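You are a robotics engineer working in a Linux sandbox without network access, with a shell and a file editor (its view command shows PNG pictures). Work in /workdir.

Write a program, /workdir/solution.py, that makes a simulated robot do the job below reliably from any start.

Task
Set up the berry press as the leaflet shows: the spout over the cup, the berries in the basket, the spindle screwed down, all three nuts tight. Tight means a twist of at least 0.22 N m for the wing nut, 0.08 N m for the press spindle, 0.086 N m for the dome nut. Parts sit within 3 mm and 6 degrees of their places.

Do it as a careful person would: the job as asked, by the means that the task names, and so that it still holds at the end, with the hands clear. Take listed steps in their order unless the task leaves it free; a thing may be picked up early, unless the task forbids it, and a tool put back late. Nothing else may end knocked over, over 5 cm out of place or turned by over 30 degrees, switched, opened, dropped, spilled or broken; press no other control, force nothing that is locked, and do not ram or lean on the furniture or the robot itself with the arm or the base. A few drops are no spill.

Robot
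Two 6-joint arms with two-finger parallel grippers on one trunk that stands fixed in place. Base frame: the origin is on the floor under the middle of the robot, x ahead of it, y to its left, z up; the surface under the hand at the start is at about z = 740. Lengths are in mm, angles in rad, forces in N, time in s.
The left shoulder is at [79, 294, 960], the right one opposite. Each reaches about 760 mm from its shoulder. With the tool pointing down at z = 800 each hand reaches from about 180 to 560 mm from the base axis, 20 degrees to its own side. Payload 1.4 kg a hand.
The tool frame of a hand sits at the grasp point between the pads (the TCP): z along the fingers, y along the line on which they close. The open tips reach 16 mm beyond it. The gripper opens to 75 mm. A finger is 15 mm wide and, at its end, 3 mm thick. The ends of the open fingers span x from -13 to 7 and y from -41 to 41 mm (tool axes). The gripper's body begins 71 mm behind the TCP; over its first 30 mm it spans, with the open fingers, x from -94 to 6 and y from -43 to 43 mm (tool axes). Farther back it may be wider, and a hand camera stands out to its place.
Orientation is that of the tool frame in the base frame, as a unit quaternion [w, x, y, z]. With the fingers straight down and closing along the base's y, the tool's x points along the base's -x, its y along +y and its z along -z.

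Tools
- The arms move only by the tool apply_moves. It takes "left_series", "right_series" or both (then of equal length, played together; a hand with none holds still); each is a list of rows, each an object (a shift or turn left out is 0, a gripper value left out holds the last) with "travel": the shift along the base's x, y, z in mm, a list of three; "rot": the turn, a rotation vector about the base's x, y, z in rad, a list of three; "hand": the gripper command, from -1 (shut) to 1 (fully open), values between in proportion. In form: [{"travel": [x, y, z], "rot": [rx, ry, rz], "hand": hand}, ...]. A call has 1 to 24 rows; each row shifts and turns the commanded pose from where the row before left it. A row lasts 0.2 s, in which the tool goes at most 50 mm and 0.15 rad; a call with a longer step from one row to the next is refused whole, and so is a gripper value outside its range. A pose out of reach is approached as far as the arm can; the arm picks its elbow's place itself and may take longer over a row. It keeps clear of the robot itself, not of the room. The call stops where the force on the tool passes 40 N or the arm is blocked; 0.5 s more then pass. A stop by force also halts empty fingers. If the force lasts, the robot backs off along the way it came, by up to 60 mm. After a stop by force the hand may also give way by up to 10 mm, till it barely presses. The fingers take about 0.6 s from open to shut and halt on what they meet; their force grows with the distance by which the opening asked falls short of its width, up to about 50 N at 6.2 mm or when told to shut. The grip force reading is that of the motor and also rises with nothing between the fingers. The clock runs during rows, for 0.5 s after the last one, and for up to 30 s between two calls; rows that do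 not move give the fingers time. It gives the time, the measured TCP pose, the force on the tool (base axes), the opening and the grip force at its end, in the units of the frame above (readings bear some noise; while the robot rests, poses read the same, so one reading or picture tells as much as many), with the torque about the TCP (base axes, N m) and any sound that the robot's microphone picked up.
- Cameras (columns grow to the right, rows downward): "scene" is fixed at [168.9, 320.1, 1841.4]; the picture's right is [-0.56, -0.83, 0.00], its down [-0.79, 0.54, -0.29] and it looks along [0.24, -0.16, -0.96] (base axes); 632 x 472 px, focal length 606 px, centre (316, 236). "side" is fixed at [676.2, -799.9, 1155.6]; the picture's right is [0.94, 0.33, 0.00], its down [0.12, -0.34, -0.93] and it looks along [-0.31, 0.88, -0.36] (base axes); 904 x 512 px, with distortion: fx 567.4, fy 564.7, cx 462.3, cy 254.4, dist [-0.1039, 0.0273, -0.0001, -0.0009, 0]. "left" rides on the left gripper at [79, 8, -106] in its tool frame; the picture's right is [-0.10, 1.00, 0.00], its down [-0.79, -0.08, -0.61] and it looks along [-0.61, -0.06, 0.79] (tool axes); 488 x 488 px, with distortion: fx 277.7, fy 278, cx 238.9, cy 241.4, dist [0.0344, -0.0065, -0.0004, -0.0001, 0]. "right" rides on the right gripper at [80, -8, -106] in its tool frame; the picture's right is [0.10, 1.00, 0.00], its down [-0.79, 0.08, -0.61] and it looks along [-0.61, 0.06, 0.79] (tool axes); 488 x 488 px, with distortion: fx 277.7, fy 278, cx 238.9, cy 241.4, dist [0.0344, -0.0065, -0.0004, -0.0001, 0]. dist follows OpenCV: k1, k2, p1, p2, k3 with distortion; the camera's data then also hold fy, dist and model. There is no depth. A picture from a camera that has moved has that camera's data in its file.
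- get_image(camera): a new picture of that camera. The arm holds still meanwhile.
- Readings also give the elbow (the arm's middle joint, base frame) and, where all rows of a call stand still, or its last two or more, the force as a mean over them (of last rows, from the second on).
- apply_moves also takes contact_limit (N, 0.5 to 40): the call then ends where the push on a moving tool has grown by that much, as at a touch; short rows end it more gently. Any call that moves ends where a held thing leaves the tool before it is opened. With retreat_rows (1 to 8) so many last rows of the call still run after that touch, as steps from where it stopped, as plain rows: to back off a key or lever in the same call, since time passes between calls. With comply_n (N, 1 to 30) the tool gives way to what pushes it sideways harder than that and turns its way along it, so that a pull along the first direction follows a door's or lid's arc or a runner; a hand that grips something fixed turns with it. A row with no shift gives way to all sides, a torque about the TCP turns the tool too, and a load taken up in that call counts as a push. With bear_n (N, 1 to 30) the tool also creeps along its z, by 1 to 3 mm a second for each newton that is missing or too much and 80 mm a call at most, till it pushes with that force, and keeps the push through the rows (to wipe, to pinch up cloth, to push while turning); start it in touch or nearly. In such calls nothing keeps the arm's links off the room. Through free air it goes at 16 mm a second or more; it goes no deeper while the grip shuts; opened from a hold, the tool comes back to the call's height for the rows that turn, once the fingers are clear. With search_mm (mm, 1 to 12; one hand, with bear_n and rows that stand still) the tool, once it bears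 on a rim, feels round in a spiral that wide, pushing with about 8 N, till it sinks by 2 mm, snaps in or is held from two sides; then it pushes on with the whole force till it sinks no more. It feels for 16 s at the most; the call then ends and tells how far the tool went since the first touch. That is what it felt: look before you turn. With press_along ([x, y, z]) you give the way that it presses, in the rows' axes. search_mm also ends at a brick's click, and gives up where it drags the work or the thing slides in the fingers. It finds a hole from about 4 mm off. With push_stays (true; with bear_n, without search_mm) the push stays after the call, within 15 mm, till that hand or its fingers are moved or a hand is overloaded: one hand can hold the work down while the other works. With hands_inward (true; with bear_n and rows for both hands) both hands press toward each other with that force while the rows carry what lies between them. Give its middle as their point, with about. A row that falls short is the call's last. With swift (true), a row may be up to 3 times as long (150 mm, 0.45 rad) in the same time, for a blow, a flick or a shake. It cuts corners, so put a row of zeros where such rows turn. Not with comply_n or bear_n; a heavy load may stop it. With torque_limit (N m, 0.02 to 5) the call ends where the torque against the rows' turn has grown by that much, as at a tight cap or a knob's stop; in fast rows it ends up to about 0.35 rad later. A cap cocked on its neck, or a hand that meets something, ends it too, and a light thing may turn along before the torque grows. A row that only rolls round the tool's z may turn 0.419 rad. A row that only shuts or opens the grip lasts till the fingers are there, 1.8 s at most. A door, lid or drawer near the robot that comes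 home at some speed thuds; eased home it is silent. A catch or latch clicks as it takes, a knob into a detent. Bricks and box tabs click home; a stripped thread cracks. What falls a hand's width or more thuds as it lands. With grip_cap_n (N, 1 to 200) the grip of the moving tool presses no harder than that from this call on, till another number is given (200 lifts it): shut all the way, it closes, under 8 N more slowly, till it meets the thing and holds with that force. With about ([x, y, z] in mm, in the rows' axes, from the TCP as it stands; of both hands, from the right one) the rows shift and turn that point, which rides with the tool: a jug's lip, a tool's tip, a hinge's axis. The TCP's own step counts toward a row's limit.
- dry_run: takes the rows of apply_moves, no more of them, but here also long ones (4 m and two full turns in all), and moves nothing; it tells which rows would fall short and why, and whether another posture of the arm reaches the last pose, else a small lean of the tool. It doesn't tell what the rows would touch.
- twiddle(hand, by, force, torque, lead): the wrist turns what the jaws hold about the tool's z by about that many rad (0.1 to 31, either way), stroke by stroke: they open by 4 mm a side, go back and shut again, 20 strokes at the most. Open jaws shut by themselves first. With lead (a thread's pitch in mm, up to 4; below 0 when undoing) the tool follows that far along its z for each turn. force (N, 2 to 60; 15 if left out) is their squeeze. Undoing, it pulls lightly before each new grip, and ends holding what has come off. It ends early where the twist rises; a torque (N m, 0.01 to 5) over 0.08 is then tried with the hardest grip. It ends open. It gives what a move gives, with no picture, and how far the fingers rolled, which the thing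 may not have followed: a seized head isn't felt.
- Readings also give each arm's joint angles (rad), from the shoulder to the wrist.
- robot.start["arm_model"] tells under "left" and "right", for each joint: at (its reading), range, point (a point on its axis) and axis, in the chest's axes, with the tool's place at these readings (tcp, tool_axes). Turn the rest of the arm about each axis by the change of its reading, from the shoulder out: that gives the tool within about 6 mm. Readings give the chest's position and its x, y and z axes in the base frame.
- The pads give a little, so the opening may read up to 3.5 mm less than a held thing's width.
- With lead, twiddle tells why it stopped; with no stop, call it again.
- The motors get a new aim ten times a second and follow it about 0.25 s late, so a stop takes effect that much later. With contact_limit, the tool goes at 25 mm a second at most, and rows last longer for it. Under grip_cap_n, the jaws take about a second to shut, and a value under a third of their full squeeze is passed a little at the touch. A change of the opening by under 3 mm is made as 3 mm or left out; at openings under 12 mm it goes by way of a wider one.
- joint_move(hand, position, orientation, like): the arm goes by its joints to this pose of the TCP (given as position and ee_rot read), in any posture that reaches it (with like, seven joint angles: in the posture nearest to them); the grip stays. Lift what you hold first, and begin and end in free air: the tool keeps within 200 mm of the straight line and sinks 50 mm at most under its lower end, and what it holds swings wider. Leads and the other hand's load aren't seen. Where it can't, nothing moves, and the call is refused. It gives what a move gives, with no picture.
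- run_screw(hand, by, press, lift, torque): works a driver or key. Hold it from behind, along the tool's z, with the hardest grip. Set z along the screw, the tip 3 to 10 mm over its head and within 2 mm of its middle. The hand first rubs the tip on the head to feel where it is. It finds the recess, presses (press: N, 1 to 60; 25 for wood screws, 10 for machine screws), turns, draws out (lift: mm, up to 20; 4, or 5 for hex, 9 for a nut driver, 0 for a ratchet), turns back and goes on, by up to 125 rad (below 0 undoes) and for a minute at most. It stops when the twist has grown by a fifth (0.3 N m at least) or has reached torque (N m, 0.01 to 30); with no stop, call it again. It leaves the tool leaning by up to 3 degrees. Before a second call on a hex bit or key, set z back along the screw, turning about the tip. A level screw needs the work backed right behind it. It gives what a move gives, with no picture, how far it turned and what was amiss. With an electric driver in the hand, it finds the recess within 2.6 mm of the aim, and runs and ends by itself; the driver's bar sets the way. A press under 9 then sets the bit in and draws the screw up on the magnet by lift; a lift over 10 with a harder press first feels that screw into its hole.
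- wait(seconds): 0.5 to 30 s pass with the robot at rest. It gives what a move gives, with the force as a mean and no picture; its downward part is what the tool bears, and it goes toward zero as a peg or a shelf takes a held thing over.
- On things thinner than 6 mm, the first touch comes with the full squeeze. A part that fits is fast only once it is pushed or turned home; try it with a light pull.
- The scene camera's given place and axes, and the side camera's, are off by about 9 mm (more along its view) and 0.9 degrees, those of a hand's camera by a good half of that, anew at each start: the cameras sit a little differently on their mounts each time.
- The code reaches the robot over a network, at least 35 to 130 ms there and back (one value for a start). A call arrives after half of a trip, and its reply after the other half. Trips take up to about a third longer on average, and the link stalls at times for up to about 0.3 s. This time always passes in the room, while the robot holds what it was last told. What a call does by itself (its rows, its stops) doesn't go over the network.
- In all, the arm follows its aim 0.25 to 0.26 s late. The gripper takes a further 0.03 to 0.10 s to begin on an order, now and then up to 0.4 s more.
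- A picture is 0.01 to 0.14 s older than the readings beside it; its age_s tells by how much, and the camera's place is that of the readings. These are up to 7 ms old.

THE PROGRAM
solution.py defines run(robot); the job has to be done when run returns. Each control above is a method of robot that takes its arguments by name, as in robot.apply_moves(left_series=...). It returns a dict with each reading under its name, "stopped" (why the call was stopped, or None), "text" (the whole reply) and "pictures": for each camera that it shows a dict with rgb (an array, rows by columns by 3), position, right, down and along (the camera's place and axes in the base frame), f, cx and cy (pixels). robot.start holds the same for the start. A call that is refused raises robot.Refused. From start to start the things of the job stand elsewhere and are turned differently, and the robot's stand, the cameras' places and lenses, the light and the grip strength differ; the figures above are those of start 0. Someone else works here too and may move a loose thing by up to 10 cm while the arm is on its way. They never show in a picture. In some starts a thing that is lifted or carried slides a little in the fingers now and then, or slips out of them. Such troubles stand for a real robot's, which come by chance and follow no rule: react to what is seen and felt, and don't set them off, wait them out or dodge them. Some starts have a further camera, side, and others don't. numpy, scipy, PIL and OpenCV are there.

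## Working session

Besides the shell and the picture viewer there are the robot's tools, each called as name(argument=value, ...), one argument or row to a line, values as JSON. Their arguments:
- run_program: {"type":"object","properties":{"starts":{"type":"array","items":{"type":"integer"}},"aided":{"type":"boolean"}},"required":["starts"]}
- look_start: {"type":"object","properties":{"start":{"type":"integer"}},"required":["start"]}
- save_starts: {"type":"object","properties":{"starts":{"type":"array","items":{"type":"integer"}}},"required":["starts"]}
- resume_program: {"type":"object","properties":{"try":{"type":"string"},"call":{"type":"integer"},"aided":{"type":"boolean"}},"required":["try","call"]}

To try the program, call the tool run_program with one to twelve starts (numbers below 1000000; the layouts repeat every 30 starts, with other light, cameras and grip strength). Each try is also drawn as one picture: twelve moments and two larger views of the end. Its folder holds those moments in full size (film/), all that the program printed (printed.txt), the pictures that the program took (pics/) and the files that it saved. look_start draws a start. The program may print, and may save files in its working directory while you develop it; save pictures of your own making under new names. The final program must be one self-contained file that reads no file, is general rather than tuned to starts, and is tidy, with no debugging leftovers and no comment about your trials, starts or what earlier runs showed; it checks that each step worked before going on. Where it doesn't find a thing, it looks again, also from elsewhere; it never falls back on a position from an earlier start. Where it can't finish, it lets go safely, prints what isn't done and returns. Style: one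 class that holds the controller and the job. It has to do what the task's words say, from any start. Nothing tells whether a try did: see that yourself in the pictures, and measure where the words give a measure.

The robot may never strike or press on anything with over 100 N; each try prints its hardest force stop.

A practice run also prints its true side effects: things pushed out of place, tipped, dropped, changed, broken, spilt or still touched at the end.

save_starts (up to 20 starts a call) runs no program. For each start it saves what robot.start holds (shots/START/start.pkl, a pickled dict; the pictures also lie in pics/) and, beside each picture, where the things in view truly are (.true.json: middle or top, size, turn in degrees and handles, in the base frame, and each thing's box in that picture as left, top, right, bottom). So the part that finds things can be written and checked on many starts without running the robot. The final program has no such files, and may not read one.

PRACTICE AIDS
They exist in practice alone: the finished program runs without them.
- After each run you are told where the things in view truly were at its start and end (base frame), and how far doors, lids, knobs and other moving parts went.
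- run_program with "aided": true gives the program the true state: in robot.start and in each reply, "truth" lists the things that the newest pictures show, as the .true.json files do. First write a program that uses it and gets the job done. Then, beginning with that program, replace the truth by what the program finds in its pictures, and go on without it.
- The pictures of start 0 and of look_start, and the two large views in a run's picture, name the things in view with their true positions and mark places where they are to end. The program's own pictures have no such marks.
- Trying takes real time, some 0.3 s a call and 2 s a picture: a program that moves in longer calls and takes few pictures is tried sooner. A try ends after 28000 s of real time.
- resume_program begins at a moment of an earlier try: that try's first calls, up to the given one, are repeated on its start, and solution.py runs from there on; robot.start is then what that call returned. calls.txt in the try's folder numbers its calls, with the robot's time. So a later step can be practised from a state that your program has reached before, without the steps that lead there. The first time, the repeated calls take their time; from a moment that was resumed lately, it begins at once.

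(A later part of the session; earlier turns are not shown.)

```bash
cd /workdir && cat src/p7_handle.py
```

```text
    # ------------------------------------------------------------ taking and putting down

    def take(self, arm, part, grip, grasp):
        """Takes a part; grasp is the tool's pose in its frame. Returns False if it lies too unlike what was planned for."""
        lift, planned = part.lift(grip) * UP, self.pose_of(part)

        def slack(T):
            return arm.slack(np.array([T @ grasp, shifted(T @ grasp, lift)])).min()

        self.make_way(arm)
        for _ in range(3):
            self.travel(arm, shifted(self.pose_of(part) @ grasp, lift), grip.open)
            T = self.pinpoint(arm, part)
            if T is None:
                part.trust = 0
                raise Trouble("the %s is not where it was" % part.name)
            if norm(offset(T, planned) * (1, 1, 0, 0, 0, 100)) > 20 or slack(T) < min(0.6 * slack(planned), 0.09):
                return False
            miss = offset(shifted(T @ grasp, lift), arm.tool())
            if norm(miss[:2]) < 12 and norm(miss[3:]) < 0.2:
                break
        ray = unit(T[:3, 3] - (arm.tool() @ arm.mount)[:3, 3])
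        lead = self.straight(arm, arm.tool(), shifted(T @ grasp, 0.6 * lift), 15)
        lead += [arm.solve(shifted(T @ grasp, h * UP)) for h in np.arange(0.6 * lift[2] - 8, 14, -8)]
        if grip.grounded and part.seat is None:
            self.peck(arm, T @ grasp, 8, lead)
            error = self.depth_error(ray, arm.tool()[2, 3] - (T @ grasp)[2, 3], 3)
            T = shifted(T, error)
            dbg("   touch", error)
            if norm(offset(arm.tool(), T @ grasp)[:2]) > 2:
                self.peck(arm, T @ grasp)
        else:
            self.land(arm, T @ grasp, lead, 2.5)
        self.pick_up(arm, part, grip, T, grasp)
        return True

    def pick_up(self, arm, part, grip, T, grasp):
        """Shuts the fingers on a part at the pose T, and lifts it."""
        dbg("   at grasp", show(offset(arm.tool(), T @ grasp)))
        self.fingers(arm, 0, grip.squeeze)
        dbg("   gap", arm.gap, show(offset(arm.tool(), T @ grasp)), self.force(arm))
        if not grip.fits(arm.gap):
            part.trust = 0
            raise Trouble("the fingers missed the " + part.name)
        held = inv(arm.tool()) @ T
        if part.seat is None:
            part.origin = T
        arm.load, arm.grip, part.spot, part.seat = part, grip, None, None
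        arm.load_pose = arm.load_guess = shifted(held, (0, -(held @ grasp)[1, 3], 0))
        self.rise(arm, 0.5 * part.lift(grip))

    def feel_load(self, arm, view):
        """Finds from a picture how the load sits between the fingers, in which it may have slid."""
        part, tool = arm.load, arm.tool()
        across = unit(tool[:3, 1] * (1, 1, 0))
        axes = np.transpose([np.cross(across, UP), across, UP])
        guess, turn = tool @ arm.load_guess, 0.02 if part.turns < 24 else 0.001
        others = self.screens(view, part, guess)
        if view.samples(part.solids, guess, others)[3].sum() < 40:
            return
        T, share = self.refit(view, part, guess, (2, 0.7, 0.6 if arm.grip.grounded else 1.2), 0.02, turn, axes)
        poses = [turned(guess, tool[:3, 3], angle * tool[:3, 1]) for angle in np.arange(-24, 25, 3) * DEG * (part.kind != "berries")]
        found = view.search(part.solids, poses, disc_of_shifts(12, 1.2) @ axes[:, [0, 2, 1]].T, others)
        start = max(found, key=lambda item: item[0] - 0.2 * norm(offset(item[1], guess)[3:]))[1]
        slid, slid_share = self.refit(view, part, start, (1.5, 0.7, 1.5), 0.04, turn, axes)
        if slid_share > max(1.2 * share, part.enough) + 0.07 + 0.6 * norm(offset(slid, guess)[3:]):
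            dbg("   SLID", show(offset(slid, guess)))
            arm.load_pose = arm.load_guess = inv(tool) @ slid
        elif share > part.enough:
            arm.load_pose = inv(tool) @ T

    def let_go(self, arm, spare, rise):
        """Opens the fingers and lifts the hand off. Returns the pose at which the part was left."""
        T = self.pose_of(arm.load)
        for _ in range(3):
            self.fingers(arm, min(arm.grip.width + spare, 75))
            if arm.gap > arm.grip.width + 4:
                arm.load = None
                self.rise(arm, rise)
                return T
            self.rise(arm, 6)
        raise Trouble("the fingers do not let go of the " + arm.load.name)

    def put_down(self, arm, T, tool):
        """Sets the load on the table at the pose T, with the tool at about this pose."""
        part = arm.load
        self.travel(arm, shifted(tool, 18 * UP))
        self.feel_load(arm, self.look(arm))
        spot = *(T @ inv(part.rest))[:2, 3], yaw_of(self.pose_of(part) @ inv(part.rest))
        goal = flat(*spot) @ part.rest @ inv(arm.load_pose)
        self.slide(arm, shifted(goal, -5 * UP), 6)
        dbg("   put", show(offset(arm.tool(), goal)), self.force(arm))
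        left = self.let_go(arm, arm.grip.spare, part.lift(arm.grip)) @ inv(part.rest)
        part.spot = np.array([*left[:2, 3], yaw_of(left)])
        self.unsettle(part, 5, 0.1)

    def set_down(self, arm):
        """Puts the load on the best free spot that the hand can reach as it holds it, or else back where it lay."""
        part, grip = arm.load, copy(arm.grip)
        grip.grasps, grip.strains = (part.alike @ inv(arm.load_pose))[None], np.zeros(1)
        spots, spot_costs = self.free_spots(part)
        for height in (0, 4, 10, 20):
            poses = shifted(spots, height * UP)
            costs = self.hold_costs(arm, grip, poses, part.lift(grip))[:, 0]
            for i in np.argsort(costs.min(1) + spot_costs)[:150]:
                option = self.clear_hold(arm, part, poses[i], grip.grasps[0], costs[i], part.lift(grip), grip.open)
                if option:
                    return self.put_down(arm, spots[i], option[1])
        tools = part.origin @ grip.grasps[0]
        self.put_down(arm, part.origin, tools[arm.slack(tools).argmax()])

    def set_aside(self, part, keep_out):
        """Moves a part to a free spot outside these outlines."""
        leg = self.plan_carry(part, {arm: (np.zeros(len(part.grip.grasps)), {}) for arm in self.arms}, keep_out)
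        dbg("ASIDE", part.name, leg.arm.name, leg.place[:3, 3])
        if self.take(leg.arm, part, leg.grip, leg.grasp):
            self.put_down(leg.arm, leg.place, leg.tool)

    # ------------------------------------------------------------ fitting

    def seat_for(self, part):
        """Where in the frame a part is to end."""
        return pose(p=np.add(part.step.place, self.parts[part.step.on].seat[:3, 3] if part.step.on else 0))

    def end_holds(self, part):
        """For each arm, the costs and the holds with which it can let go of a part at its place."""
        step = part.step
        yaws = np.arange(0, PI, 15 * DEG) if part.kind == "wing" else [0]
        poses = [self.pose_of(self.frame) @ self.seat_for(part) @ pose(rot_z(yaw), step.release * UP) for yaw in yaws]
        return {arm: self.clear_holds(arm, part, part.grip, poses, step.entry - step.release + 15, part.grip.width + 9,
                                      -CATCH * (part.kind in THREADS)) for arm in self.arms}

    def fetch(self, part):
        """Takes a part, by way of the table where need be. Returns the arm, and the part's turn in the frame."""
        for _ in range(9):
            _, arm, grip, grasp, T, tool, last = self.plan_carry(part, self.end_holds(part))
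            dbg("PLAN", part.name, arm.name, "last" if last else T[:3, 3], "lean %.0f %.0f" % tuple(np.arctan2(-t[2, 0], -t[2, 2]) / DEG for t in (self.pose_of(part) @ grasp, tool)), arm.solve(tool), self.robot.t)
            arm.tried.append(self.pose_of(part) @ grasp)
            taken = self.take(arm, part, grip, grasp)
            arm.tried.pop()
            if taken:
                arm.tried.append(tool)
                if last:
                    return arm, yaw_of(inv(self.pose_of(self.frame)) @ tool @ inv(grasp))
                self.put_down(arm, T, tool)
        raise Trouble("the %s could not be brought to the frame" % part.name)

    def vantage(self, arm, goal):
        """A pose of the tool near goal, and turned like it, from which the frame is seen past the load."""
        best = self.outlook(arm, goal), goal
        for distance, height in product((35, 60, 85, 110), (0, 25)):
            if best[0] > GOOD_SIGHT or not arm.load and best[0] > FAIR_SIGHT:
                break
            for heading in np.arange(12) * PI / 6:
                T = shifted(goal, rot_z(heading) @ (distance, 0, height))
                if arm.slack(T) > 0.1 and self.room(arm, [arm.solve(T)], arm.gap)[0] > 8:
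                    best = max(best, (self.outlook(arm, T) - distance / 4, T), key=lambda option: option[0])
        dbg("   vantage %.0f %.0f" % (self.outlook(arm, goal), best[0]), offset(best[1], goal)[:3])
        return best[1]

    def visit_press(self, arm, goal, gap=None):
        """Takes the tool to the pose goal by the frame, and makes sure on the way where the frame is."""
        goal = inv(self.pose_of(self.frame)) @ goal
        for again in (False, True):
            if again:
                self.find_again([self.frame])
            self.make_way(arm)
            self.travel(arm, self.vantage(arm, self.pose_of(self.frame) @ goal), gap)
            if self.sight(arm, self.look(arm), self.frame, hopeless=0.25) is not None:
                break
        goal = arm.bias @ self.pose_of(self.frame) @ goal
        if norm(offset(goal, arm.tool())[:3]) > 25:
            self.travel(arm, goal)

    def look_at_press(self, arm, name=None):
        """Finds the frame in a new picture, and the named part on it. Returns the view and the frame's pose."""
        view = self.look(arm)
        self.sight(arm, view, self.frame)
        frame = arm.bias @ self.pose_of(self.frame)
        if name:
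            part = self.parts[name]
            T, share = self.refit(view, part, frame @ part.seat, (1.2, 1.2, 0.5), 0.005, 0.01 if part.turns < 24 else 0.001)
            if share > 0.3:
                part.seat[:2, 3] = (inv(frame) @ T)[:2, 3]
        return view, frame

    def aim_at_seat(self, arm, yaw):
        """From a new picture, the tool's pose that has the load on its seat with this turn."""
        view, frame = self.look_at_press(arm, arm.load.step.on)
        self.feel_load(arm, view)
        return frame @ self.seat_for(arm.load) @ pose(rot_z(yaw)) @ inv(arm.load_pose)

    def line_up(self, arm, yaw):
        """Hovers with the load over what takes it. Returns the tool's pose for the seat."""
        height = arm.load.step.entry + 11
        tool = self.pose_of(self.frame) @ self.seat_for(arm.load) @ pose(rot_z(yaw)) @ inv(arm.load_pose)
        self.visit_press(arm, shifted(tool, height * UP))
        for _ in range(3):
            tool = self.aim_at_seat(arm, yaw)
            miss = offset(shifted(tool, height * UP), arm.tool())
            dbg("   line up", show(miss))
            if norm(miss[:2]) < 4 and norm(miss[3:]) < 0.035 and abs(miss[2]) < 6:
                break
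            self.follow(arm, [arm.solve(shifted(tool, (height + h) * UP)) for h in (7, 4, 1.5, 0)])
        return tool

    def peck(self, arm, rim, depth=5, lead=()):
        """Comes straight down from a little above the pose rim, and bears lightly on what is there."""
        now = arm.tool()
        if now[2, 3] < rim[2, 3] + 6:
            self.follow(arm, [arm.solve(shifted(now, h * UP)) for h in np.arange(rim[2, 3] - now[2, 3] + 9, 0, -6)[::-1]])
            self.resync(arm)
            lead = self.straight(arm, arm.tool(), shifted(rim, 12 * UP), 15)
        self.follow(arm, [*lead, *(arm.solve(shifted(rim, h * UP)) for h in (11, 7, 4, 1.5, -0.5, -0.6 * depth, -depth))])

    @staticmethod
    def depth_error(ray, height, doubt):
        """How far off a thing is that was felt this much higher than seen, given the doubt about its depth along ray."""
        height, spread = np.clip(height, -7, 7), doubt ** 2 * ray[2] * ray
        return np.append(spread[:2] * height / (spread[2] + 0.7), height)

    def wiggle(self, arm, radius):
        """Presses the load down lightly while it circles and rocks a little."""
        T, centre, path = arm.tool(), self.pose_of(arm.load)[:3, 3], []
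        for k in range(1, 18):
            u = min(k / 8, (17 - k) / 3, 1) * rot_z(k * 2 * PI / 6.5)[:, 0]
            path.append(arm.solve(shifted(turned(T, centre, 1.5 * DEG * u), radius * u)))
        self.follow(arm, path, force=-3 * UP)

    def sink(self, arm, z):
        """Lowers the load till the tool is at this height or goes no farther."""
        for _ in range(4):
            before = arm.tool()[2, 3]
            if before < z + 0.5:
                break
            self.slide(arm, shifted(arm.tool(), (z - before - 3) * UP), 6)
            if arm.tool()[2, 3] > z + 0.5:
                self.wiggle(arm, 1.5)
            dbg("   sink", arm.tool()[2, 3] - z, self.force(arm))
            if arm.tool()[2, 3] > before - 1:
                break

    def work_in(self, arm, yaw):
        """Feels the load into what takes it, and turns it onto its thread if it has one."""
        part, step = arm.load, arm.load.step
        tool = self.line_up(arm, yaw)
        ray = unit(self.pose_of(part)[:3, 3] - (arm.tool() @ arm.mount)[:3, 3])
        ahead = unit(ray * (1, 1, 0))
        way = step.entry - step.release
        margin = min(way / 2, 2 * step.play)
        for a, b in SEARCH:
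            self.peck(arm, shifted(tool, step.entry * UP + a * ahead + b * np.cross(UP, ahead)))
            dbg("   pecked", show(offset(arm.tool(), tool))[:3])
            if part.kind == "berries":
                tips = apply(inv(arm.load_pose), 15 * UP)[2]
                self.slide(arm, shifted(tool, max(step.release, step.entry + 4 - tips) * UP), 6)
            elif way:
                self.wiggle(arm, 3)
                if arm.tool()[2, 3] < tool[2, 3] + step.entry - margin:
                    self.sink(arm, tool[2, 3] + step.release)
            dbg("   work in", a, b, show(offset(arm.tool(), tool)), "entry", step.entry, self.force(arm))
            tool = self.aim_at_seat(arm, yaw)
            miss = offset(arm.tool(), tool)
            dbg("   seen", show(miss))
            sunk = way and miss[2] < step.release + max(margin, way / 4)
            if part.kind in THREADS:
                if norm(miss[:2]) < (8 if sunk else 3) and self.catch_thread(arm):
                    return
            elif sunk and norm(miss[:2]) < np.clip(way - 3, step.play + 1.2, 8):
                return
            if miss[2] > step.entry - 3:
                tool = shifted(tool, self.depth_error(ray, miss[2] - step.entry, 2 if part.size < 30 else 1))
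        raise Trouble("the %s does not go in" % part.name)

    def centre(self, arm):
        """Shifts the seated load within its play toward its place in the frame, lest the plays of the parts add up."""
        part, frame = arm.load, arm.bias @ self.pose_of(self.frame)
        seen = (self.pose_of(part)[:2, 3] + (frame @ self.seat_for(part))[:2, 3]) / 2
        way = apply(frame, part.step.place)[:2] - seen
        dbg("   centre", way)
        if norm(way) > 0.7:
            self.slide(arm, shifted(arm.tool(), (*2.3 * unit(way), 0)), 1)

    def inspect(self, part, arm=None):
        """Looks at a part on the frame, first from where this arm is. Returns how far it lies from its seat.

        That is a shift, a lean and a turn. A part that isn't seen from any side counts as lost.
        """
        spread, turn = (0.5, 0.5, 3) if part.kind in THREADS else (1.5, 1.5, 2), 0.03 if part.turns < 24 else 0.001
        marks, eyes = apply(self.pose_of(part), part.cloud[::9]), []
        for k in range(5):
            if k or not arm:
                arm = self.go_look(marks, np.ones(len(marks)), eyes)[0]
            if self.outlook(arm, arm.tool()) < FAIR_SIGHT:
                continue
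            view, frame = self.look_at_press(arm)
            T = frame @ part.seat
            if part.kind == "berries":
                seen = view.shows_colour(part, grid_of(shifted(T, 38 * UP), 14, 14, 2), self.screens(view, part, T))
            else:
                T, share = self.refit(view, part, T, spread, 0.015, turn)
                if share < 0.7 and part.kind not in THREADS:
                    askew, askew_share = view.fit_askew(part.solids, T, turn, self.screens(view, part, T))
                    dbg("   askew %.2f %.2f" % (share, askew_share), show(offset(askew, T)))
                    if askew_share > share + 0.25:
                        T, share = askew, askew_share
                seen = share > part.enough
            if part.kind == "pan":
                seen &= any(score > SPOUT for score, _ in view.spout_turns(part, T, 0.02, self.screens(view, part, T)))
            if seen:
                seat = inv(frame) @ T
                part.seat, part.trust = pose(rot_z(yaw_of(seat)), seat[:3, 3]), SURE
                dbg("   SEAT", part.name, show(np.r_[offset(seat, self.seat_for(part))[:3], lean_of(seat), 0, yaw_of(seat)]))
                return np.append(offset(seat, self.seat_for(part))[:3], (lean_of(seat), yaw_of(seat)))
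        self.lose(part)
        raise Trouble("the %s is not seen in its place" % part.name)

    def sits_right(self, part, arm=None):
        """Whether a part without a thread is seen to be home in its seat."""
        *aside, height, lean, turn = self.inspect(part, arm)
        centred = norm(aside) < np.clip(part.step.entry / 2, part.step.play + 1.2, 8)
        return centred and height < 2.5 and lean < 4 * DEG and (part.turns > 1 or abs(turn) < 3.2 * DEG)
```

```bash
cd /workdir && cat src/p6_plan.py
```

```text
    # ------------------------------------------------------------ keeping clear

    def clearance(self, balls, but=(), extra=()):
        """How far each ball (x, y, z, r) is from the table, the things on it and the walls that may border it."""
        points, radii = balls[:, :3], balls[:, 3]
        beyond = np.abs(points) - STAND
        stand = norm(np.maximum(beyond, 0), axis=1) + np.minimum(beyond.max(1), 0) - 12
        x, y, z = apply(inv(self.table), points).T
        gaps = np.minimum(np.min([z, stand, TABLE_HALF[0] - x, TABLE_HALF[1] - y, TABLE_HALF[1] + 110 + y], 0) - radii, 60)
        for part, T in [(part, self.pose_of(part)) for part in self.standing(but)] + list(extra):
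            near = norm(points - T[:3, 3], axis=1) - radii < part.size + 40
            if near.any():
                local = apply(inv(T), points[near])
                distances = np.min([solid.distance(local) for solid in part.solids], 0) - 10 * (part.kind == "leaflet")
                gaps[near] = np.minimum(gaps[near], distances - radii[near])
        return gaps

    def room(self, arm, path, gap, but=(), load=True):
        """For each reading of a path, how far the arm, its hand and its load are from anything."""
        hand = hand_balls(gap)
        if arm.load and load:
            cloud = apply(arm.load_pose, arm.load.cloud)
            hand = np.vstack([hand, np.column_stack([cloud, np.ones(len(cloud))])])
        balls = []
        for q in path:
            T, links = arm.chain(q + arm.error(q))
            balls.append(np.vstack([moved_balls(T, hand), links]))
        return self.clearance(np.vstack(balls), but).reshape(len(path), -1).min(1)

    @staticmethod
    def raised(arm, T, z, slack=0.15):
        """Readings with the tool at height z above T, leant out or drawn back as far as it takes to keep this slack."""
        T = shifted(T, (z - T[2, 3]) * UP)
        outward, aside, _ = rot_z(arm.bearing(T[:3, 3])).T
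        choices = np.array(list(product(range(0, 50, 3), range(0, 200, 15))))
        poses = np.array([shifted(turned(T, T[:3, 3], -aside * lean * DEG), -back * outward) for lean, back in choices])
        return arm.solve(poses[np.argmax(np.minimum(arm.slack(poses), slack) - choices @ (3, 1) / 1000)])

    @staticmethod
    def room_wanted(room, way):
        """The room that a path should have after this much way from an end at which it has this room."""
        return np.minimum(18, min(room, 0.7 * room) - 1 + 0.2 * way)

    def way_up(self, arm, T, gap):
        """The drift to the side, for each mm of height, with which the hand best gets clear of the pose T."""
        heights, options = np.arange(0, 141, 10), []
        for drift in [0, *(0.45 * rot_z(k * PI / 4)[:, 0] for k in range(8))]:
            path = [arm.solve(T), *(self.raised(arm, shifted(T, h * drift), T[2, 3] + h) for h in heights[1:])]
            room = self.room(arm, path, gap)
            options.append(((room - self.room_wanted(room[0], heights))[1:].min(), drift))
            if options[0][0] > 0:
                break
        return max(options, key=lambda option: option[0])[1]

    def route(self, arm, goal, gap):
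        """Corner readings of a way to the pose goal (up, across and down again), and whether it is a narrow one."""
        start = arm.tool()
        hang = 16 if arm.load is None else max(16, *(start[2, 3] - apply(start @ arm.load_pose, arm.load.cloud)[:, 2]))
        low, top = TABLE + 85 + hang, max(start[2, 3], goal[2, 3])
        near = norm(offset(goal, start)[:3]) < 70
        heights = [*np.arange(max(low, top), max(top + 90, TABLE + 250 + hang), 20), *np.arange(low - 15, top, -15)]
        ends, best = [(T, self.way_up(arm, T, gap)) for T in (start, goal)], (-15, None)
        for z in [0] * bool(near) + heights:
            up, down = ([self.raised(arm, shifted(T, min(h - T[2, 3], 140) * drift), h) for h in np.arange(z, T[2, 3] + 8, -30)]
                        for T, drift in ends)
            corners = np.array([arm.q, *up[::-1], *down, arm.solve(goal)])
            path, way = self.resample(arm, corners, 10, 0.1)
            room = self.room(arm, path, gap)
            spare = (room - np.minimum(self.room_wanted(room[0], way), self.room_wanted(room[-1], way[-1] - way))).min()
            if spare >= 0:
                return corners, False
            best = max(best, (spare, corners), key=lambda item: item[0])
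        if best[1] is None:
            raise Trouble("no clear way for the %s arm" % arm.name)
        return best[1], True

    @staticmethod
    def resample(arm, corners, mm, rad, ease=False):
        """Readings along the corners, at most so far apart, and the way in mm to each."""
        points = np.array([arm.forward(q)[:3, 3] for q in corners])
        turns = np.abs(np.diff(corners, axis=0)) * (2.2, 2.2, 2, 1.3, 1.3, 1)
        marks = np.append(0, np.cumsum(np.maximum(norm(np.diff(points, axis=0), axis=1) / mm, turns.max(1) / rad) + 1e-6))
        n = int(marks[-1]) + 1
        ticks = np.arange(n + 1.0)
        if ease:
            ticks = np.unique(np.clip([0.35, *np.arange(1, n - 0.9), n - 0.9, n - 0.4, n - 0.12, n], 0.35, n))
        ticks *= marks[-1] / n
        return np.stack([np.interp(ticks, marks, joint) for joint in corners.T], 1), ticks * mm

    def travel(self, arm, goal, gap=None):
        """Takes the tool to the pose goal on a clear way, and sets the opening once it is under way."""
        for _ in range(3):
            if self.reply[arm.name + "_joint angles"][3] < JOINT_LOW[2]:
                dbg("   UNLOCK", self.reply[arm.name + "_joint angles"])
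                arm.command = arm.forward(self.raised(arm, arm.tool(), arm.tool()[2, 3] + 50))
                self.resync(arm)
            corners, narrow = self.route(arm, goal, max(gap or 0, arm.gap))
            slowly = arm.load or narrow or straightness(corners).max() > 0.17
            path = list(self.resample(arm, corners, *((18, 0.15) if slowly else (42, 0.3)), ease=True)[0])
            gaps = [gap if q is path[-1] or norm(offset(arm.tool(q), arm.tool())[:3]) > 50 else None for q in path]
            stopped = self.send(arm, self.commands(arm, path), gaps, swift=True)
            if stopped and stopped != SHORT:
                reached = norm(np.array(path) - arm.q, axis=1).argmin()
                self.resync(arm)
                self.send(arm, self.commands(arm, path[max(reached - 2, 0):reached][::-1]))
                raise Trouble("the %s arm was stopped: %s" % (arm.name, stopped))
            there = norm(offset(arm.tool(), goal) * (1, 1, 1, 200, 200, 200)) < 22
            if not there:
                dbg("   fell short", show(offset(arm.tool(), goal)), arm.q)
                arm.command = arm.forward(arm.q)
            if arm.calls > 5 or not there:
                self.resync(arm)
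            if there:
                return
        raise Trouble("the %s arm fell short" % arm.name)

    def home(self, arm):
        """Where a hand waits: high, drawn in, and as far to its side as the walls allow."""
        for heading in np.arange(50, 0, -12) * DEG * arm.side:
            T = pose(aim(heading, 5 * DEG), arm.base + rot_z(heading) @ (215, 0, 35))
            if self.room(arm, [arm.solve(T)], 75).min() > 35:
                break
        return T

    def park(self, arm):
        if norm(offset(arm.tool(), self.home(arm))[:3]) > 30:
            self.travel(arm, self.home(arm))

    def make_way(self, arm):
        """Parks the other arm."""
        self.park(self.right if arm is self.left else self.left)

    # ------------------------------------------------------------ choosing holds

    @staticmethod
    def hold_costs(arm, grip, poses, rise):
        """The cost of each hold (grasp, turn) on a part at these poses; infinite where it is out of reach."""
        tools = np.asarray(poses)[..., None, None, :, :] @ grip.grasps
        both = np.array([tools, shifted(tools, rise * UP)])
        slack, q = arm.slack(both).min(0), arm.solve(both)
        lowest = (tools[..., 2, :3] @ BODY[:, :3].T + tools[..., 2, 3:] - BODY[:, 3]).min(-1)
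        lean = np.arctan2(-tools[..., 2, 0], -tools[..., 2, 2])
        able = (slack > 0.03) & (np.abs(tools[..., 2, 1]) < 0.15) & (lowest > TABLE + 1.5) & (np.abs(lean) < 72 * DEG)
        cost = ((lean / DEG - 8) / 30) ** 2 + (np.maximum(lean / DEG - 59, 0) / 2.5) ** 2
        cost += 0.15 / np.maximum(slack, 0.03) + 0.1 * q[0, ..., 5] ** 2 + 100 * straightness(q).max(0) ** 2
        return np.where(able, cost + grip.strains[:, None] + arm.wariness(tools), np.inf)

    def clear_hold(self, arm, part, T, grasps, costs, rise, gap):
        """The cheapest of the grasps that touches nothing else, as (cost, tool pose), or None."""
        best = None
        for turn in np.argsort(costs):
            if not np.isfinite(costs[turn]) or best and costs[turn] > best[0]:
                break
            tool = T @ grasps[turn]
            balls = np.vstack([moved_balls(tool, hand_balls(gap)), arm.chain(arm.inverse(tool))[1]])
            balls = np.vstack([balls + (0, 0, z, 0) for z in np.linspace(0, rise, int(rise / 25) + 2)])
            high = balls[:, 2] - balls[:, 3] > tool[2, 3] - 4
            gaps = self.clearance(balls, [part])
            if gaps.min() > -1.5 and gaps[high].min() > 3:
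                sight = np.linspace((0, 0, 0, 6), (*arm.mount[:3, 3], 6), 16)[3:]
                blind = self.clearance(moved_balls(shifted(tool, (rise - 15) * UP), sight), [part]).min() < 0
                option = costs[turn] + 12 / min(gaps[high].min(), 24) + 2.5 * blind, tool
                best = option if best is None or option[0] < best[0] else best
        return best

    def clear_holds(self, arm, part, grip, poses, rise, gap, turn=0):
        """For each grasp its least cost at any of the poses, and the (part's pose, tool's pose) of that.

        The arm has to be able to give the part this turn, too.
        """
        costs = self.hold_costs(arm, grip, poses, rise)
        if turn:
            costs = np.maximum(costs, self.hold_costs(arm, grip, poses @ pose(rot_z(turn)), rise))
        least, holds = np.full(len(grip.grasps), np.inf), {}
        for k, grasps in enumerate(grip.grasps):
            for i in np.argsort(costs[:, k].min(1)):
                if costs[i, k].min() < least[k]:
                    option = self.clear_hold(arm, part, poses[i], grasps, costs[i, k], rise, gap)
                    if option and option[0] < least[k]:
                        least[k], holds[k] = option[0], (poses[i], option[1])
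        return least, holds

    def take_cost(self, part):
        """The least cost at which any hand gets at a part as it lies; infinite if none does."""
        return min((self.clear_holds(arm, part, grip, [self.pose_of(part)], part.lift(grip), grip.open)[0].min()
                    for grip in part.grips for arm in self.arms), default=np.inf)

    def free_spots(self, part, keep_out=()):
        """Poses at which a part may be put down on the table, and a cost for each."""
        grid = np.array([(x, y) for x in range(200, 640, 30) for y in range(-480, 481, 30)], float)
        taken = [other.footprint(self.pose_of(other)) for other in self.standing([part])] + list(keep_out)
        here, poses, costs = self.pose_of(part)[:2, 3], [], []
        for yaw in np.arange(0, 2 * PI / part.yaws - 1e-6, 30 * DEG):
            rim = part.footprint(pose(rot_z(yaw)) @ part.rest)
            points = grid[:, None] + np.vstack([rim, rim.mean(0)])
            free = np.min([outside(outline, points).min(1) for outline in taken], 0)
            for i in np.flatnonzero((free > 18) & (outside(self.area, points).max(1) < -5)):
                poses.append(flat(*grid[i], yaw) @ part.rest)
                costs.append(60 / min(free[i], 70) + norm(grid[i] - here) / 400)
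        some = np.argsort(costs)[::len(costs) * part.grip.grasps[..., 0, 0].size // 150000 + 1]
        return np.array(poses)[some], np.array(costs)[some]

    def plan_relay(self, part, grip, takes, ends, spots, spot_costs):
        """The cheapest way to an end over spots on the table, for a part that is first taken with this grip.

        takes and ends are costs for each arm and grasp. A hold is checked for room once it's on the cheapest way.
        Returns the cost, the first hold as (arm, spot, grasp) and its tool pose, or None.
        """
        turns = {each: np.array([self.hold_costs(arm, each, spots, part.lift(each)) for arm in self.arms])
                 for each in {grip, part.grip}}
        costs, tools = {each: turns[each].min(3) for each in turns}, {}
        for _ in range(1500):
            onward = ends
            for _ in range(3):
                rest = (costs[part.grip] + onward[:, None]).min((0, 2)) + spot_costs + RELAY_COST
                onward = np.minimum(ends, (costs[part.grip] + rest[:, None]).min(1))
            totals = takes[:, None] + costs[grip] + rest[:, None]
            if not np.isfinite(totals.min()):
                break
            i, spot, k = first = np.unravel_index(totals.argmin(), totals.shape)
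            way = [(grip, *first)]
            for _ in range(3):
                i, k = np.unravel_index((costs[part.grip][:, spot] + onward).argmin(), onward.shape)
                way.append((part.grip, i, spot, k))
                if onward[i, k] == ends[i, k]:
                    break
                spot = (costs[part.grip][i, :, k] + rest).argmin()
                way.append((part.grip, i, spot, k))
            if tools.keys() >= set(way):
                dbg("   relay", len(way), totals.min())
                return totals.min(), first, tools[way[0]]
            for each, i, spot, k in set(way) - tools.keys():
                cost, tools[each, i, spot, k] = self.clear_hold(self.arms[i], part, spots[spot], each.grasps[k], turns[each][i, spot, k],
                                                                part.lift(each), each.open) or (np.inf, None)
                costs[each][i, spot, k] = max(costs[each][i, spot, k], cost - 1.5)
        dbg("   no relay")
        return None

    def plan_carry(self, part, ends, keep_out=()):
        """The first leg of the cheapest way to an end, by way of the table where need be.

        ends gives for each arm the cost and the hold of each grasp at the end of the way.
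        """
        here, legs, spots = self.pose_of(part), [], None
        for grip in part.grips:
            takes = {arm: self.clear_holds(arm, part, grip, [here], part.lift(grip), grip.open) for arm in self.arms}
            take_costs, end_costs = (np.array([holds[arm][0] for arm in self.arms]) for holds in (takes, ends))
            if grip is part.grip:
                legs += [Leg(takes[arm][0][k] + ends[arm][0][k], arm, grip, inv(here) @ takes[arm][1][k][1], *ends[arm][1][k], True)
                         for arm in self.arms for k in takes[arm][1] if k in ends[arm][1]]
                if any(leg.cost < RELAY_COST for leg in legs):
                    break
                spots = self.free_spots(part, keep_out)
            relay = self.plan_relay(part, grip, take_costs + 2 * (grip is not part.grip), end_costs, *spots)
            if relay:
                cost, (i, spot, k), tool = relay
                legs.append(Leg(cost, self.arms[i], grip, inv(here) @ takes[self.arms[i]][1][k][1], spots[0][spot], tool, False))
            if legs and grip is part.grip and take_costs.min() < AWKWARD:
                break
        if not legs:
            raise Trouble("no hand can carry the " + part.name)
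        return min(legs, key=lambda leg: leg.cost)
```

```bash
cd /workdir && cat src/p5_control.py
```

```text
# ---------------------------------------------------------------- the job

RELAY_COST = 9
CATCH = 0.5
FOUND, SURE = 1.5, 3.5
SPOUT = 0.17
TRIES = 8
POOR_SIGHT, FAIR_SIGHT, GOOD_SIGHT = 60, 78, 115
AWKWARD = 8
SHORT, STUCK = "out of reach", "the arm was blocked;"
SEARCH = [(0, 0), (0, 0), (2.5, 0), (-2.5, 0), (0, 2), (0, -2), (0, 0), (5, 0), (-5, 0), *product((2.5, -2.5), (2.2, -2.2))]

# A part's way in one hand: the tool's pose on it at the start, then the poses of part and tool at the end.
Leg = namedtuple("Leg", "cost arm grip grasp place tool last")
# A straight pull on the post at this x of the frame, and the spots through which the frame goes.
Pull = namedtuple("Pull", "arm post heading length spots")


class Trouble(Exception):
    """A step did not go as it should."""


class BerryPress:
    def __init__(self, robot):
        self.robot = robot
        self.left, self.right = self.arms = Arm("left", slice(0, 10)), Arm("right", slice(10, 20))
        names = ["frame", "holder", "leaflet", *STEPS]
        self.parts = {name: Part(name, slice(20 + 3 * i, 23 + 3 * i)) for i, name in enumerate(names)}
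        self.frame = self.parts["frame"]
        self.covariance = np.diag(np.concatenate([ERROR_SPREAD, ERROR_SPREAD, np.ones(3 * len(names))]) ** 2)
        self.table = flat(*find_table(View(robot.start["pictures"]["scene"])))
        self.area = self.reply = None
        self.read(robot.start)
        for arm in self.arms:
            arm.command = arm.forward(arm.q)

    # ------------------------------------------------------------ controls

    def read(self, reply):
        self.reply = reply
        for arm in self.arms:
            w, *v = unit(np.array(reply[arm.name + "_ee_rot"], float))
            R = rot_exp(2 * np.arctan2(norm(v), w) * unit(np.array(v)))
            arm.q = arm.inverse(pose(R, reply[arm.name + "_position"]))
            arm.gap = reply[arm.name + "_finger_gap"]
        return reply

    def force(self, arm):
        return np.array(self.reply[arm.name + "_contact_force"], float)

    def twist(self, arm):
        return self.reply[arm.name + "_moment"][2]

    def send(self, arm, commands, gaps=None, **options):
        """Commands a series of readings, a row for each. Returns why it stopped, if it did."""
        rows, last = [], arm.command
        for i, q in enumerate(commands):
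            T = arm.forward(np.clip(q, JOINT_LOW, JOINT_HIGH))
            step = offset(T, last)
            n = int(max(norm(step[:3]) / 49, norm(step[3:]) / (0.44 if options.get("swift") else 0.148))) + 1
            row = {"travel": (step[:3] / n).tolist(), "rot": (step[3:] / n).tolist()}
            if gaps is not None and gaps[i] is not None:
                row["hand"] = float(np.clip(gaps[i] / 37.5 - 1, -1, 1))
            rows += [row] * n
            last = T
        for i in range(0, len(rows), 24):
            arm.calls += 1
            reply = self.read(self.robot.apply_moves(**{arm.name + "_series": rows[i:i + 24]}, **options))
            if reply["stopped"] or SHORT in reply["text"]:
                arm.command = arm.forward(arm.q)
                if not reply["stopped"]:
                    dbg("   SHORT", [line for line in reply["text"].split("\n") if SHORT in line])
                    self.resync(arm)
                return reply["stopped"] or SHORT
        arm.command = last
        return None

    def resync(self, arm):
        """The robot's commanded pose creeps from call to call; this sets it to what it is meant to be."""
        v = rot_log(arm.command[:3, :3])
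        turn = [float(np.cos(norm(v) / 2)), *(np.sin(norm(v) / 2) * unit(v)).tolist()]
        try:
            self.read(self.robot.joint_move(hand=arm.name, position=arm.command[:3, 3].tolist(), orientation=turn,
                                            like=np.insert(arm.inverse(arm.command), 2, 0).tolist()))
            arm.calls = 0
        except self.robot.Refused:
            pass

    def commands(self, arm, path, force=0):
        """The commands that lead the joints through these readings against friction and the load's weight."""
        commands, ways, path = [], np.zeros(6), np.array([arm.q, *path])
        for i, q in enumerate(path[1:]):
            ahead = path[i + 1:] - path[i]
            far = np.abs(ahead) > 0.003
            ways = np.where(far.any(0), np.sign(ahead[far.argmax(0), range(6)]), ways)
            commands.append(q + ways * arm.friction(q) + arm.push(q, force))
        return commands

    def follow(self, arm, path, gap=None, force=0, **options):
        """Leads the joints through a series of readings. Friction may hold them up once; any other stop is trouble."""
        for again in (False, True):
            stopped = self.send(arm, self.commands(arm, path, force), [gap] * len(path), **options)
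            if not stopped:
                return
            if again or STUCK not in stopped:
                raise Trouble("the %s arm was stopped: %s" % (arm.name, stopped))
            self.resync(arm)
            path = path[norm(np.array(path) - arm.q, axis=1).argmin():]

    @staticmethod
    def straight(arm, start, end, pace):
        """Readings along a straight line, about pace mm apart and closer toward the end."""
        step = offset(end, start)
        n = int(max(norm(step[:3]) / pace, norm(step[3:]) / 0.12)) + 1
        shares = [*np.arange(1, n) / n, 1 - 0.45 / n, 1 - 0.15 / n, 1] if norm(step[:3]) > 5 * n else np.arange(1, n + 1) / n
        return [arm.solve(nudged(start, step * share)) for share in shares]

    def slide(self, arm, T, pace=15.0, **options):
        self.follow(arm, self.straight(arm, arm.tool(), T, pace), **options)

    def rise(self, arm, height):
        """Lifts the tool by this much: straight up where the arm has the reach."""
        T = arm.tool()
        self.slide(arm, arm.tool(self.raised(arm, T, T[2, 3] + height, min(arm.slack(T) - 0.05, 0.1))))

    def land(self, arm, T, lead=(), tolerance=2.0):
        """Follows the readings in lead, then comes down on the pose T; again if it ends too high or aside."""
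        target = T
        for _ in range(3):
            self.follow(arm, [*lead, *(arm.solve(shifted(target, h * UP)) for h in (8, 4, 1.5, 0))])
            miss = offset(T, arm.tool())[:3]
            dbg("   land", miss)
            if np.abs(miss).max() < tolerance:
                break
            target, lead = shifted(target, 0.6 * miss), [arm.solve(shifted(T, 9 * UP))]
        return miss

    def fingers(self, arm, gap, squeeze=200):
        if self.send(arm, [arm.q, arm.q], [None, gap], grip_cap_n=squeeze):
            self.send(arm, [arm.q], [gap], grip_cap_n=squeeze)

    # ------------------------------------------------------------ where things are

    def pose_of(self, part):
        for arm in self.arms:
            if arm.load is part:
                return arm.tool() @ arm.load_pose
        if part.seat is not None:
            return self.pose_of(self.frame) @ part.seat
        return None if part.spot is None else flat(*part.spot) @ part.rest

    def standing(self, but=()):
        """The parts with known places that are in no hand."""
        return [part for part in self.parts.values()
                if (part.spot is not None or part.seat is not None) and part not in but]

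    def unsettle(self, part, spread, turn):
        """Forgets what is known of a part's spot, but for this much."""
        self.covariance[part.slot] = self.covariance[:, part.slot] = 0
        self.covariance[part.slot, part.slot] = np.diag([spread, spread, turn]) ** 2

    def look(self, arm):
        arm.picture = self.robot.get_image(camera=arm.name)["pictures"][arm.name]
        return arm.view(arm.tool())

    def outlook(self, arm, tool):
        """How much of the frame's edges the hand's camera has in view with the tool at this pose."""
        others = [(part.solids, self.pose_of(part)) for part in self.standing([self.frame])]
        if arm.load:
            others.append((arm.load.solids, tool @ arm.load_pose))
        return arm.view(tool).samples(self.frame.solids, self.pose_of(self.frame), others)[3].sum()

    def screens(self, view, part, T):
        """The other parts that may hide this one."""
        eye = view.T[:3, 3]
        found = []
        for other in self.standing([part]) + [arm.load for arm in self.arms if arm.load not in (None, part)]:
            place = self.pose_of(other)
            ray, to = T[:3, 3] - eye, place[:3, 3] - eye
            if norm(to - ray * np.clip(to @ ray / (ray @ ray), 0, 1)) < part.size + other.size:
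                found.append((other.solids, place))
        return found

    @staticmethod
    def fit_mount(views, nominal, mount):
        """Refines a camera's pose on its hand from (view, fingers) pairs. Returns the share of edges found, and the pose."""
        prior = np.diag(1 / np.array([4, 4, 4, 0.005, 0.005, 0.005]) ** 2)
        for spread in (4, 3, 2, 1.5, 1, 1):
            rows = []
            for view, solids in views:
                view.T = mount
                points, pixels, normals, weights = view.samples(solids, pose())
                distance, clear = view.nearest_edges(pixels, normals, spread)
                G = np.stack([((pixels - view.project(points + 0.01 * e)) * normals).sum(1) * 100 for e in np.eye(3)], 1)
                rows.append(np.column_stack([G, np.cross(points - mount[:3, 3], G), distance, weights * clear, weights]))
            rows = np.vstack(rows)
            J, distance, x = rows[:, :6], rows[:, 6], np.zeros(6)
            for _ in range(4):
                trust = rows[:, 7] / (1 + (2 * (distance - J @ x) / spread) ** 2) ** 1.5 * 1.3 / spread ** 2
                x = np.linalg.solve(J.T * trust @ J + prior, J.T * trust @ distance - prior @ offset(mount, nominal))
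            mount = nudged(mount, x)
        return (rows[:, 7] * (np.abs(distance - J @ x) < 0.7)).sum() / rows[:, 8].sum(), mount

    def find_mount(self, arm):
        """Finds where the camera sits on the hand from pictures of the fingers at two openings."""
        views, starts = [], []
        for gap in (30, 75):
            self.fingers(arm, gap)
            view, solids = self.look(arm), finger_solids(gap)
            view.T, view.blockers = arm.mount, []
            views.append((view, solids))
            for depth in (-12, -6, 0, 6, 12):
                starts.append(view.search(solids, [pose()], disc_of_shifts(16, 0.5, [depth]) @ arm.mount[:3, :3].T)[0][1])
        arm.mount = max((self.fit_mount(views, arm.mount, inv(T) @ arm.mount) for T in starts), key=lambda fit: fit[0])[1]

    def expect(self, arm, part):
        """How a part's seeming pose depends on what is unknown, and the covariance of that pose."""
        p = self.pose_of(part)[:3, 3]
        J = arm.jacobian(arm.q, p)
        H = np.zeros((6, len(self.covariance)))
        H[:, arm.slot] = -np.hstack([J, J[:, 1:5] * arm.levers(arm.q)])
        H[:, part.slot] = np.transpose([np.eye(6)[0], np.eye(6)[1], [part.spot[1] - p[1], p[0] - part.spot[0], 0, 0, 0, 1]])
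        noise = np.repeat((0.3, 0.003), 3) + straightness(arm.q) * np.repeat((30, 0.1), 3)
        return H, H @ self.covariance @ H.T + J * PLAY ** 2 @ J.T + np.diag(noise) ** 2

    def sight(self, arm, view, part, start=None, hopeless=0.0):
        """Fits a part on the table to a hand's picture, and learns from it about the part and the arm.

        Returns where the part is for this hand, or None where it isn't seen as expected. A frame
        that fits badly, but for more than the hopeless share, puts the arm's calibration in doubt.
        """
        mean = self.pose_of(part)
        H, S = self.expect(arm, part)
        others = self.screens(view, part, mean)
        if part is self.frame and view.samples(part.solids, mean, others)[3].sum() < POOR_SIGHT:
            dbg("   poor sight")
            return None
        if start is None:
            radius = np.clip(2.5 * np.sqrt(max(S[0, 0], S[1, 1])), 4, 45)
            turn = 0 if part.yaws > 4 else min(2.5 * np.sqrt(S[5, 5]), PI)
            step = min(3 / part.size, 0.2) * (1 + turn)
            poses = [flat(*part.spot + (0, 0, k * step)) @ part.rest for k in np.arange(-(turn // step), turn // step + 1)]
            heights = np.array([-1.5, 0, 1.5]) * np.sqrt(S[2, 2]) if S[2, 2] > 9 else [0]
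            found = view.search(part.solids, poses, disc_of_shifts(radius, max(1.0, radius / 22), heights), others)
            start = found[0][1] if found else mean
        spreads = (6, 4, 3, 2, 1.5, 1, 1) if S[3, 3] + S[4, 4] > 0.02 ** 2 and part.size > 60 else (3, 2, 1.5, 1.2, 1, 1)
        T, left, share = view.fit(part.solids, start, mean, S, others, spreads)
        if part is self.frame and hopeless < share < 0.6:
            doubt = np.zeros(len(self.covariance))
            doubt[arm.slot], doubt[part.slot] = ERROR_SPREAD ** 2, (12 ** 2, 12 ** 2, 0.06 ** 2)
            rival = view.hunt(part.solids, T, mean, S + H * doubt @ H.T, others)
            dbg("   hunt %.2f %.2f" % (share, rival[2]))
            if rival[2] > max(share + 0.06 + 0.006 * norm(offset(rival[0], T)[:3]), 0.52):
                dbg("   RECAL", show(offset(rival[0], T)))
                (T, left, share), S = rival, S + H * doubt @ H.T
                self.covariance += np.diag(doubt)
        x = offset(T, mean)
        self.note(view, part, T, others, share, x, x @ inv(S) @ x)
        if share < part.enough * (1 if part is self.frame else 0.8) or x @ inv(S) @ x > 30:
            return None
        gain = self.covariance @ H.T @ inv(S)
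        self.covariance -= gain @ (S - left) @ gain.T
        change, before = gain @ x, arm.tool()
        for each in self.arms:
            each.errors += change[each.slot]
        for each in self.parts.values():
            if each.spot is not None:
                each.spot += change[each.slot]
        shift = arm.tool() @ inv(before)
        view.T = shift @ view.T
        view.blockers[-1] = view.blockers[-1][0], arm.tool()
        if part is self.frame:
            arm.bias = shift @ T @ inv(self.pose_of(part))
        return shift @ T

    def pinpoint(self, arm, part):
        """Finds a part near its known place in a new picture. Returns where it is for this hand, or None."""
        if part.seat is not None:
            return self.look_at_press(arm)[1] @ part.seat
        view, known = self.look(arm), self.pose_of(part)
        others = self.screens(view, part, known)
        odds, T = view.match_near(part, known, others)
        matches = [(odds + 2, T)] + view.match(part, np.append(part.spot[:2], TABLE), 45, others)
        dbg("   pinpoint", [(round(float(odds), 1), part.spot_at(T) - part.spot) for odds, T in matches])
        matches = [(odds + 2 * (abs(part.spot_at(T) - part.spot)[2] < 0.3), T) for odds, T in matches if odds > -1.2]
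        if not matches:
            return None
        T = max(matches, key=lambda match: match[0])[1] @ inv(part.rest)
        part.spot = part.spot_at(T @ part.rest)
        self.unsettle(part, 10, 0.15)
        return self.sight(arm, view, part, flat(*part.spot, T[2, 3]) @ part.rest)

    def refit(self, view, part, mean, spread, lean, turn, axes=np.eye(3)):
        """Fits a part that is near the pose mean. Returns its pose, and the share of its edges found."""
        others = self.screens(view, part, mean)
        covariance = np.diag([0, 0, 0, lean, lean, turn]) ** 2.0
        covariance[:3, :3] = axes * np.square(spread) @ axes.T
        shifts = disc_of_shifts(2.5, 0.25) * spread @ axes.T
        step = 2 / part.size
        poses = [mean @ pose(rot_z(k * step)) for k in np.arange(-(2 * turn // step), 2 * turn // step + 1)]
        found = view.search(part.solids, poses, shifts, others)
        if not found:
            return mean, 0.0
        T, _, share = view.fit(part.solids, found[0][1], mean, covariance, others)
        if part.kind == "pan":
            score, start = max(view.spout_turns(part, T, 0.35, others), key=lambda item: item[0], default=(0, T))
            dbg("   spout %.2f %.1f" % (score, offset(start, T)[5] / DEG))
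            if score > SPOUT:
                T, _, share = view.fit(part.solids, start, mean @ inv(T) @ start, covariance, others)
        self.note(view, part, T, others, share, offset(T, mean), 0)
        return T, share

    def note(self, *_):
        pass
```

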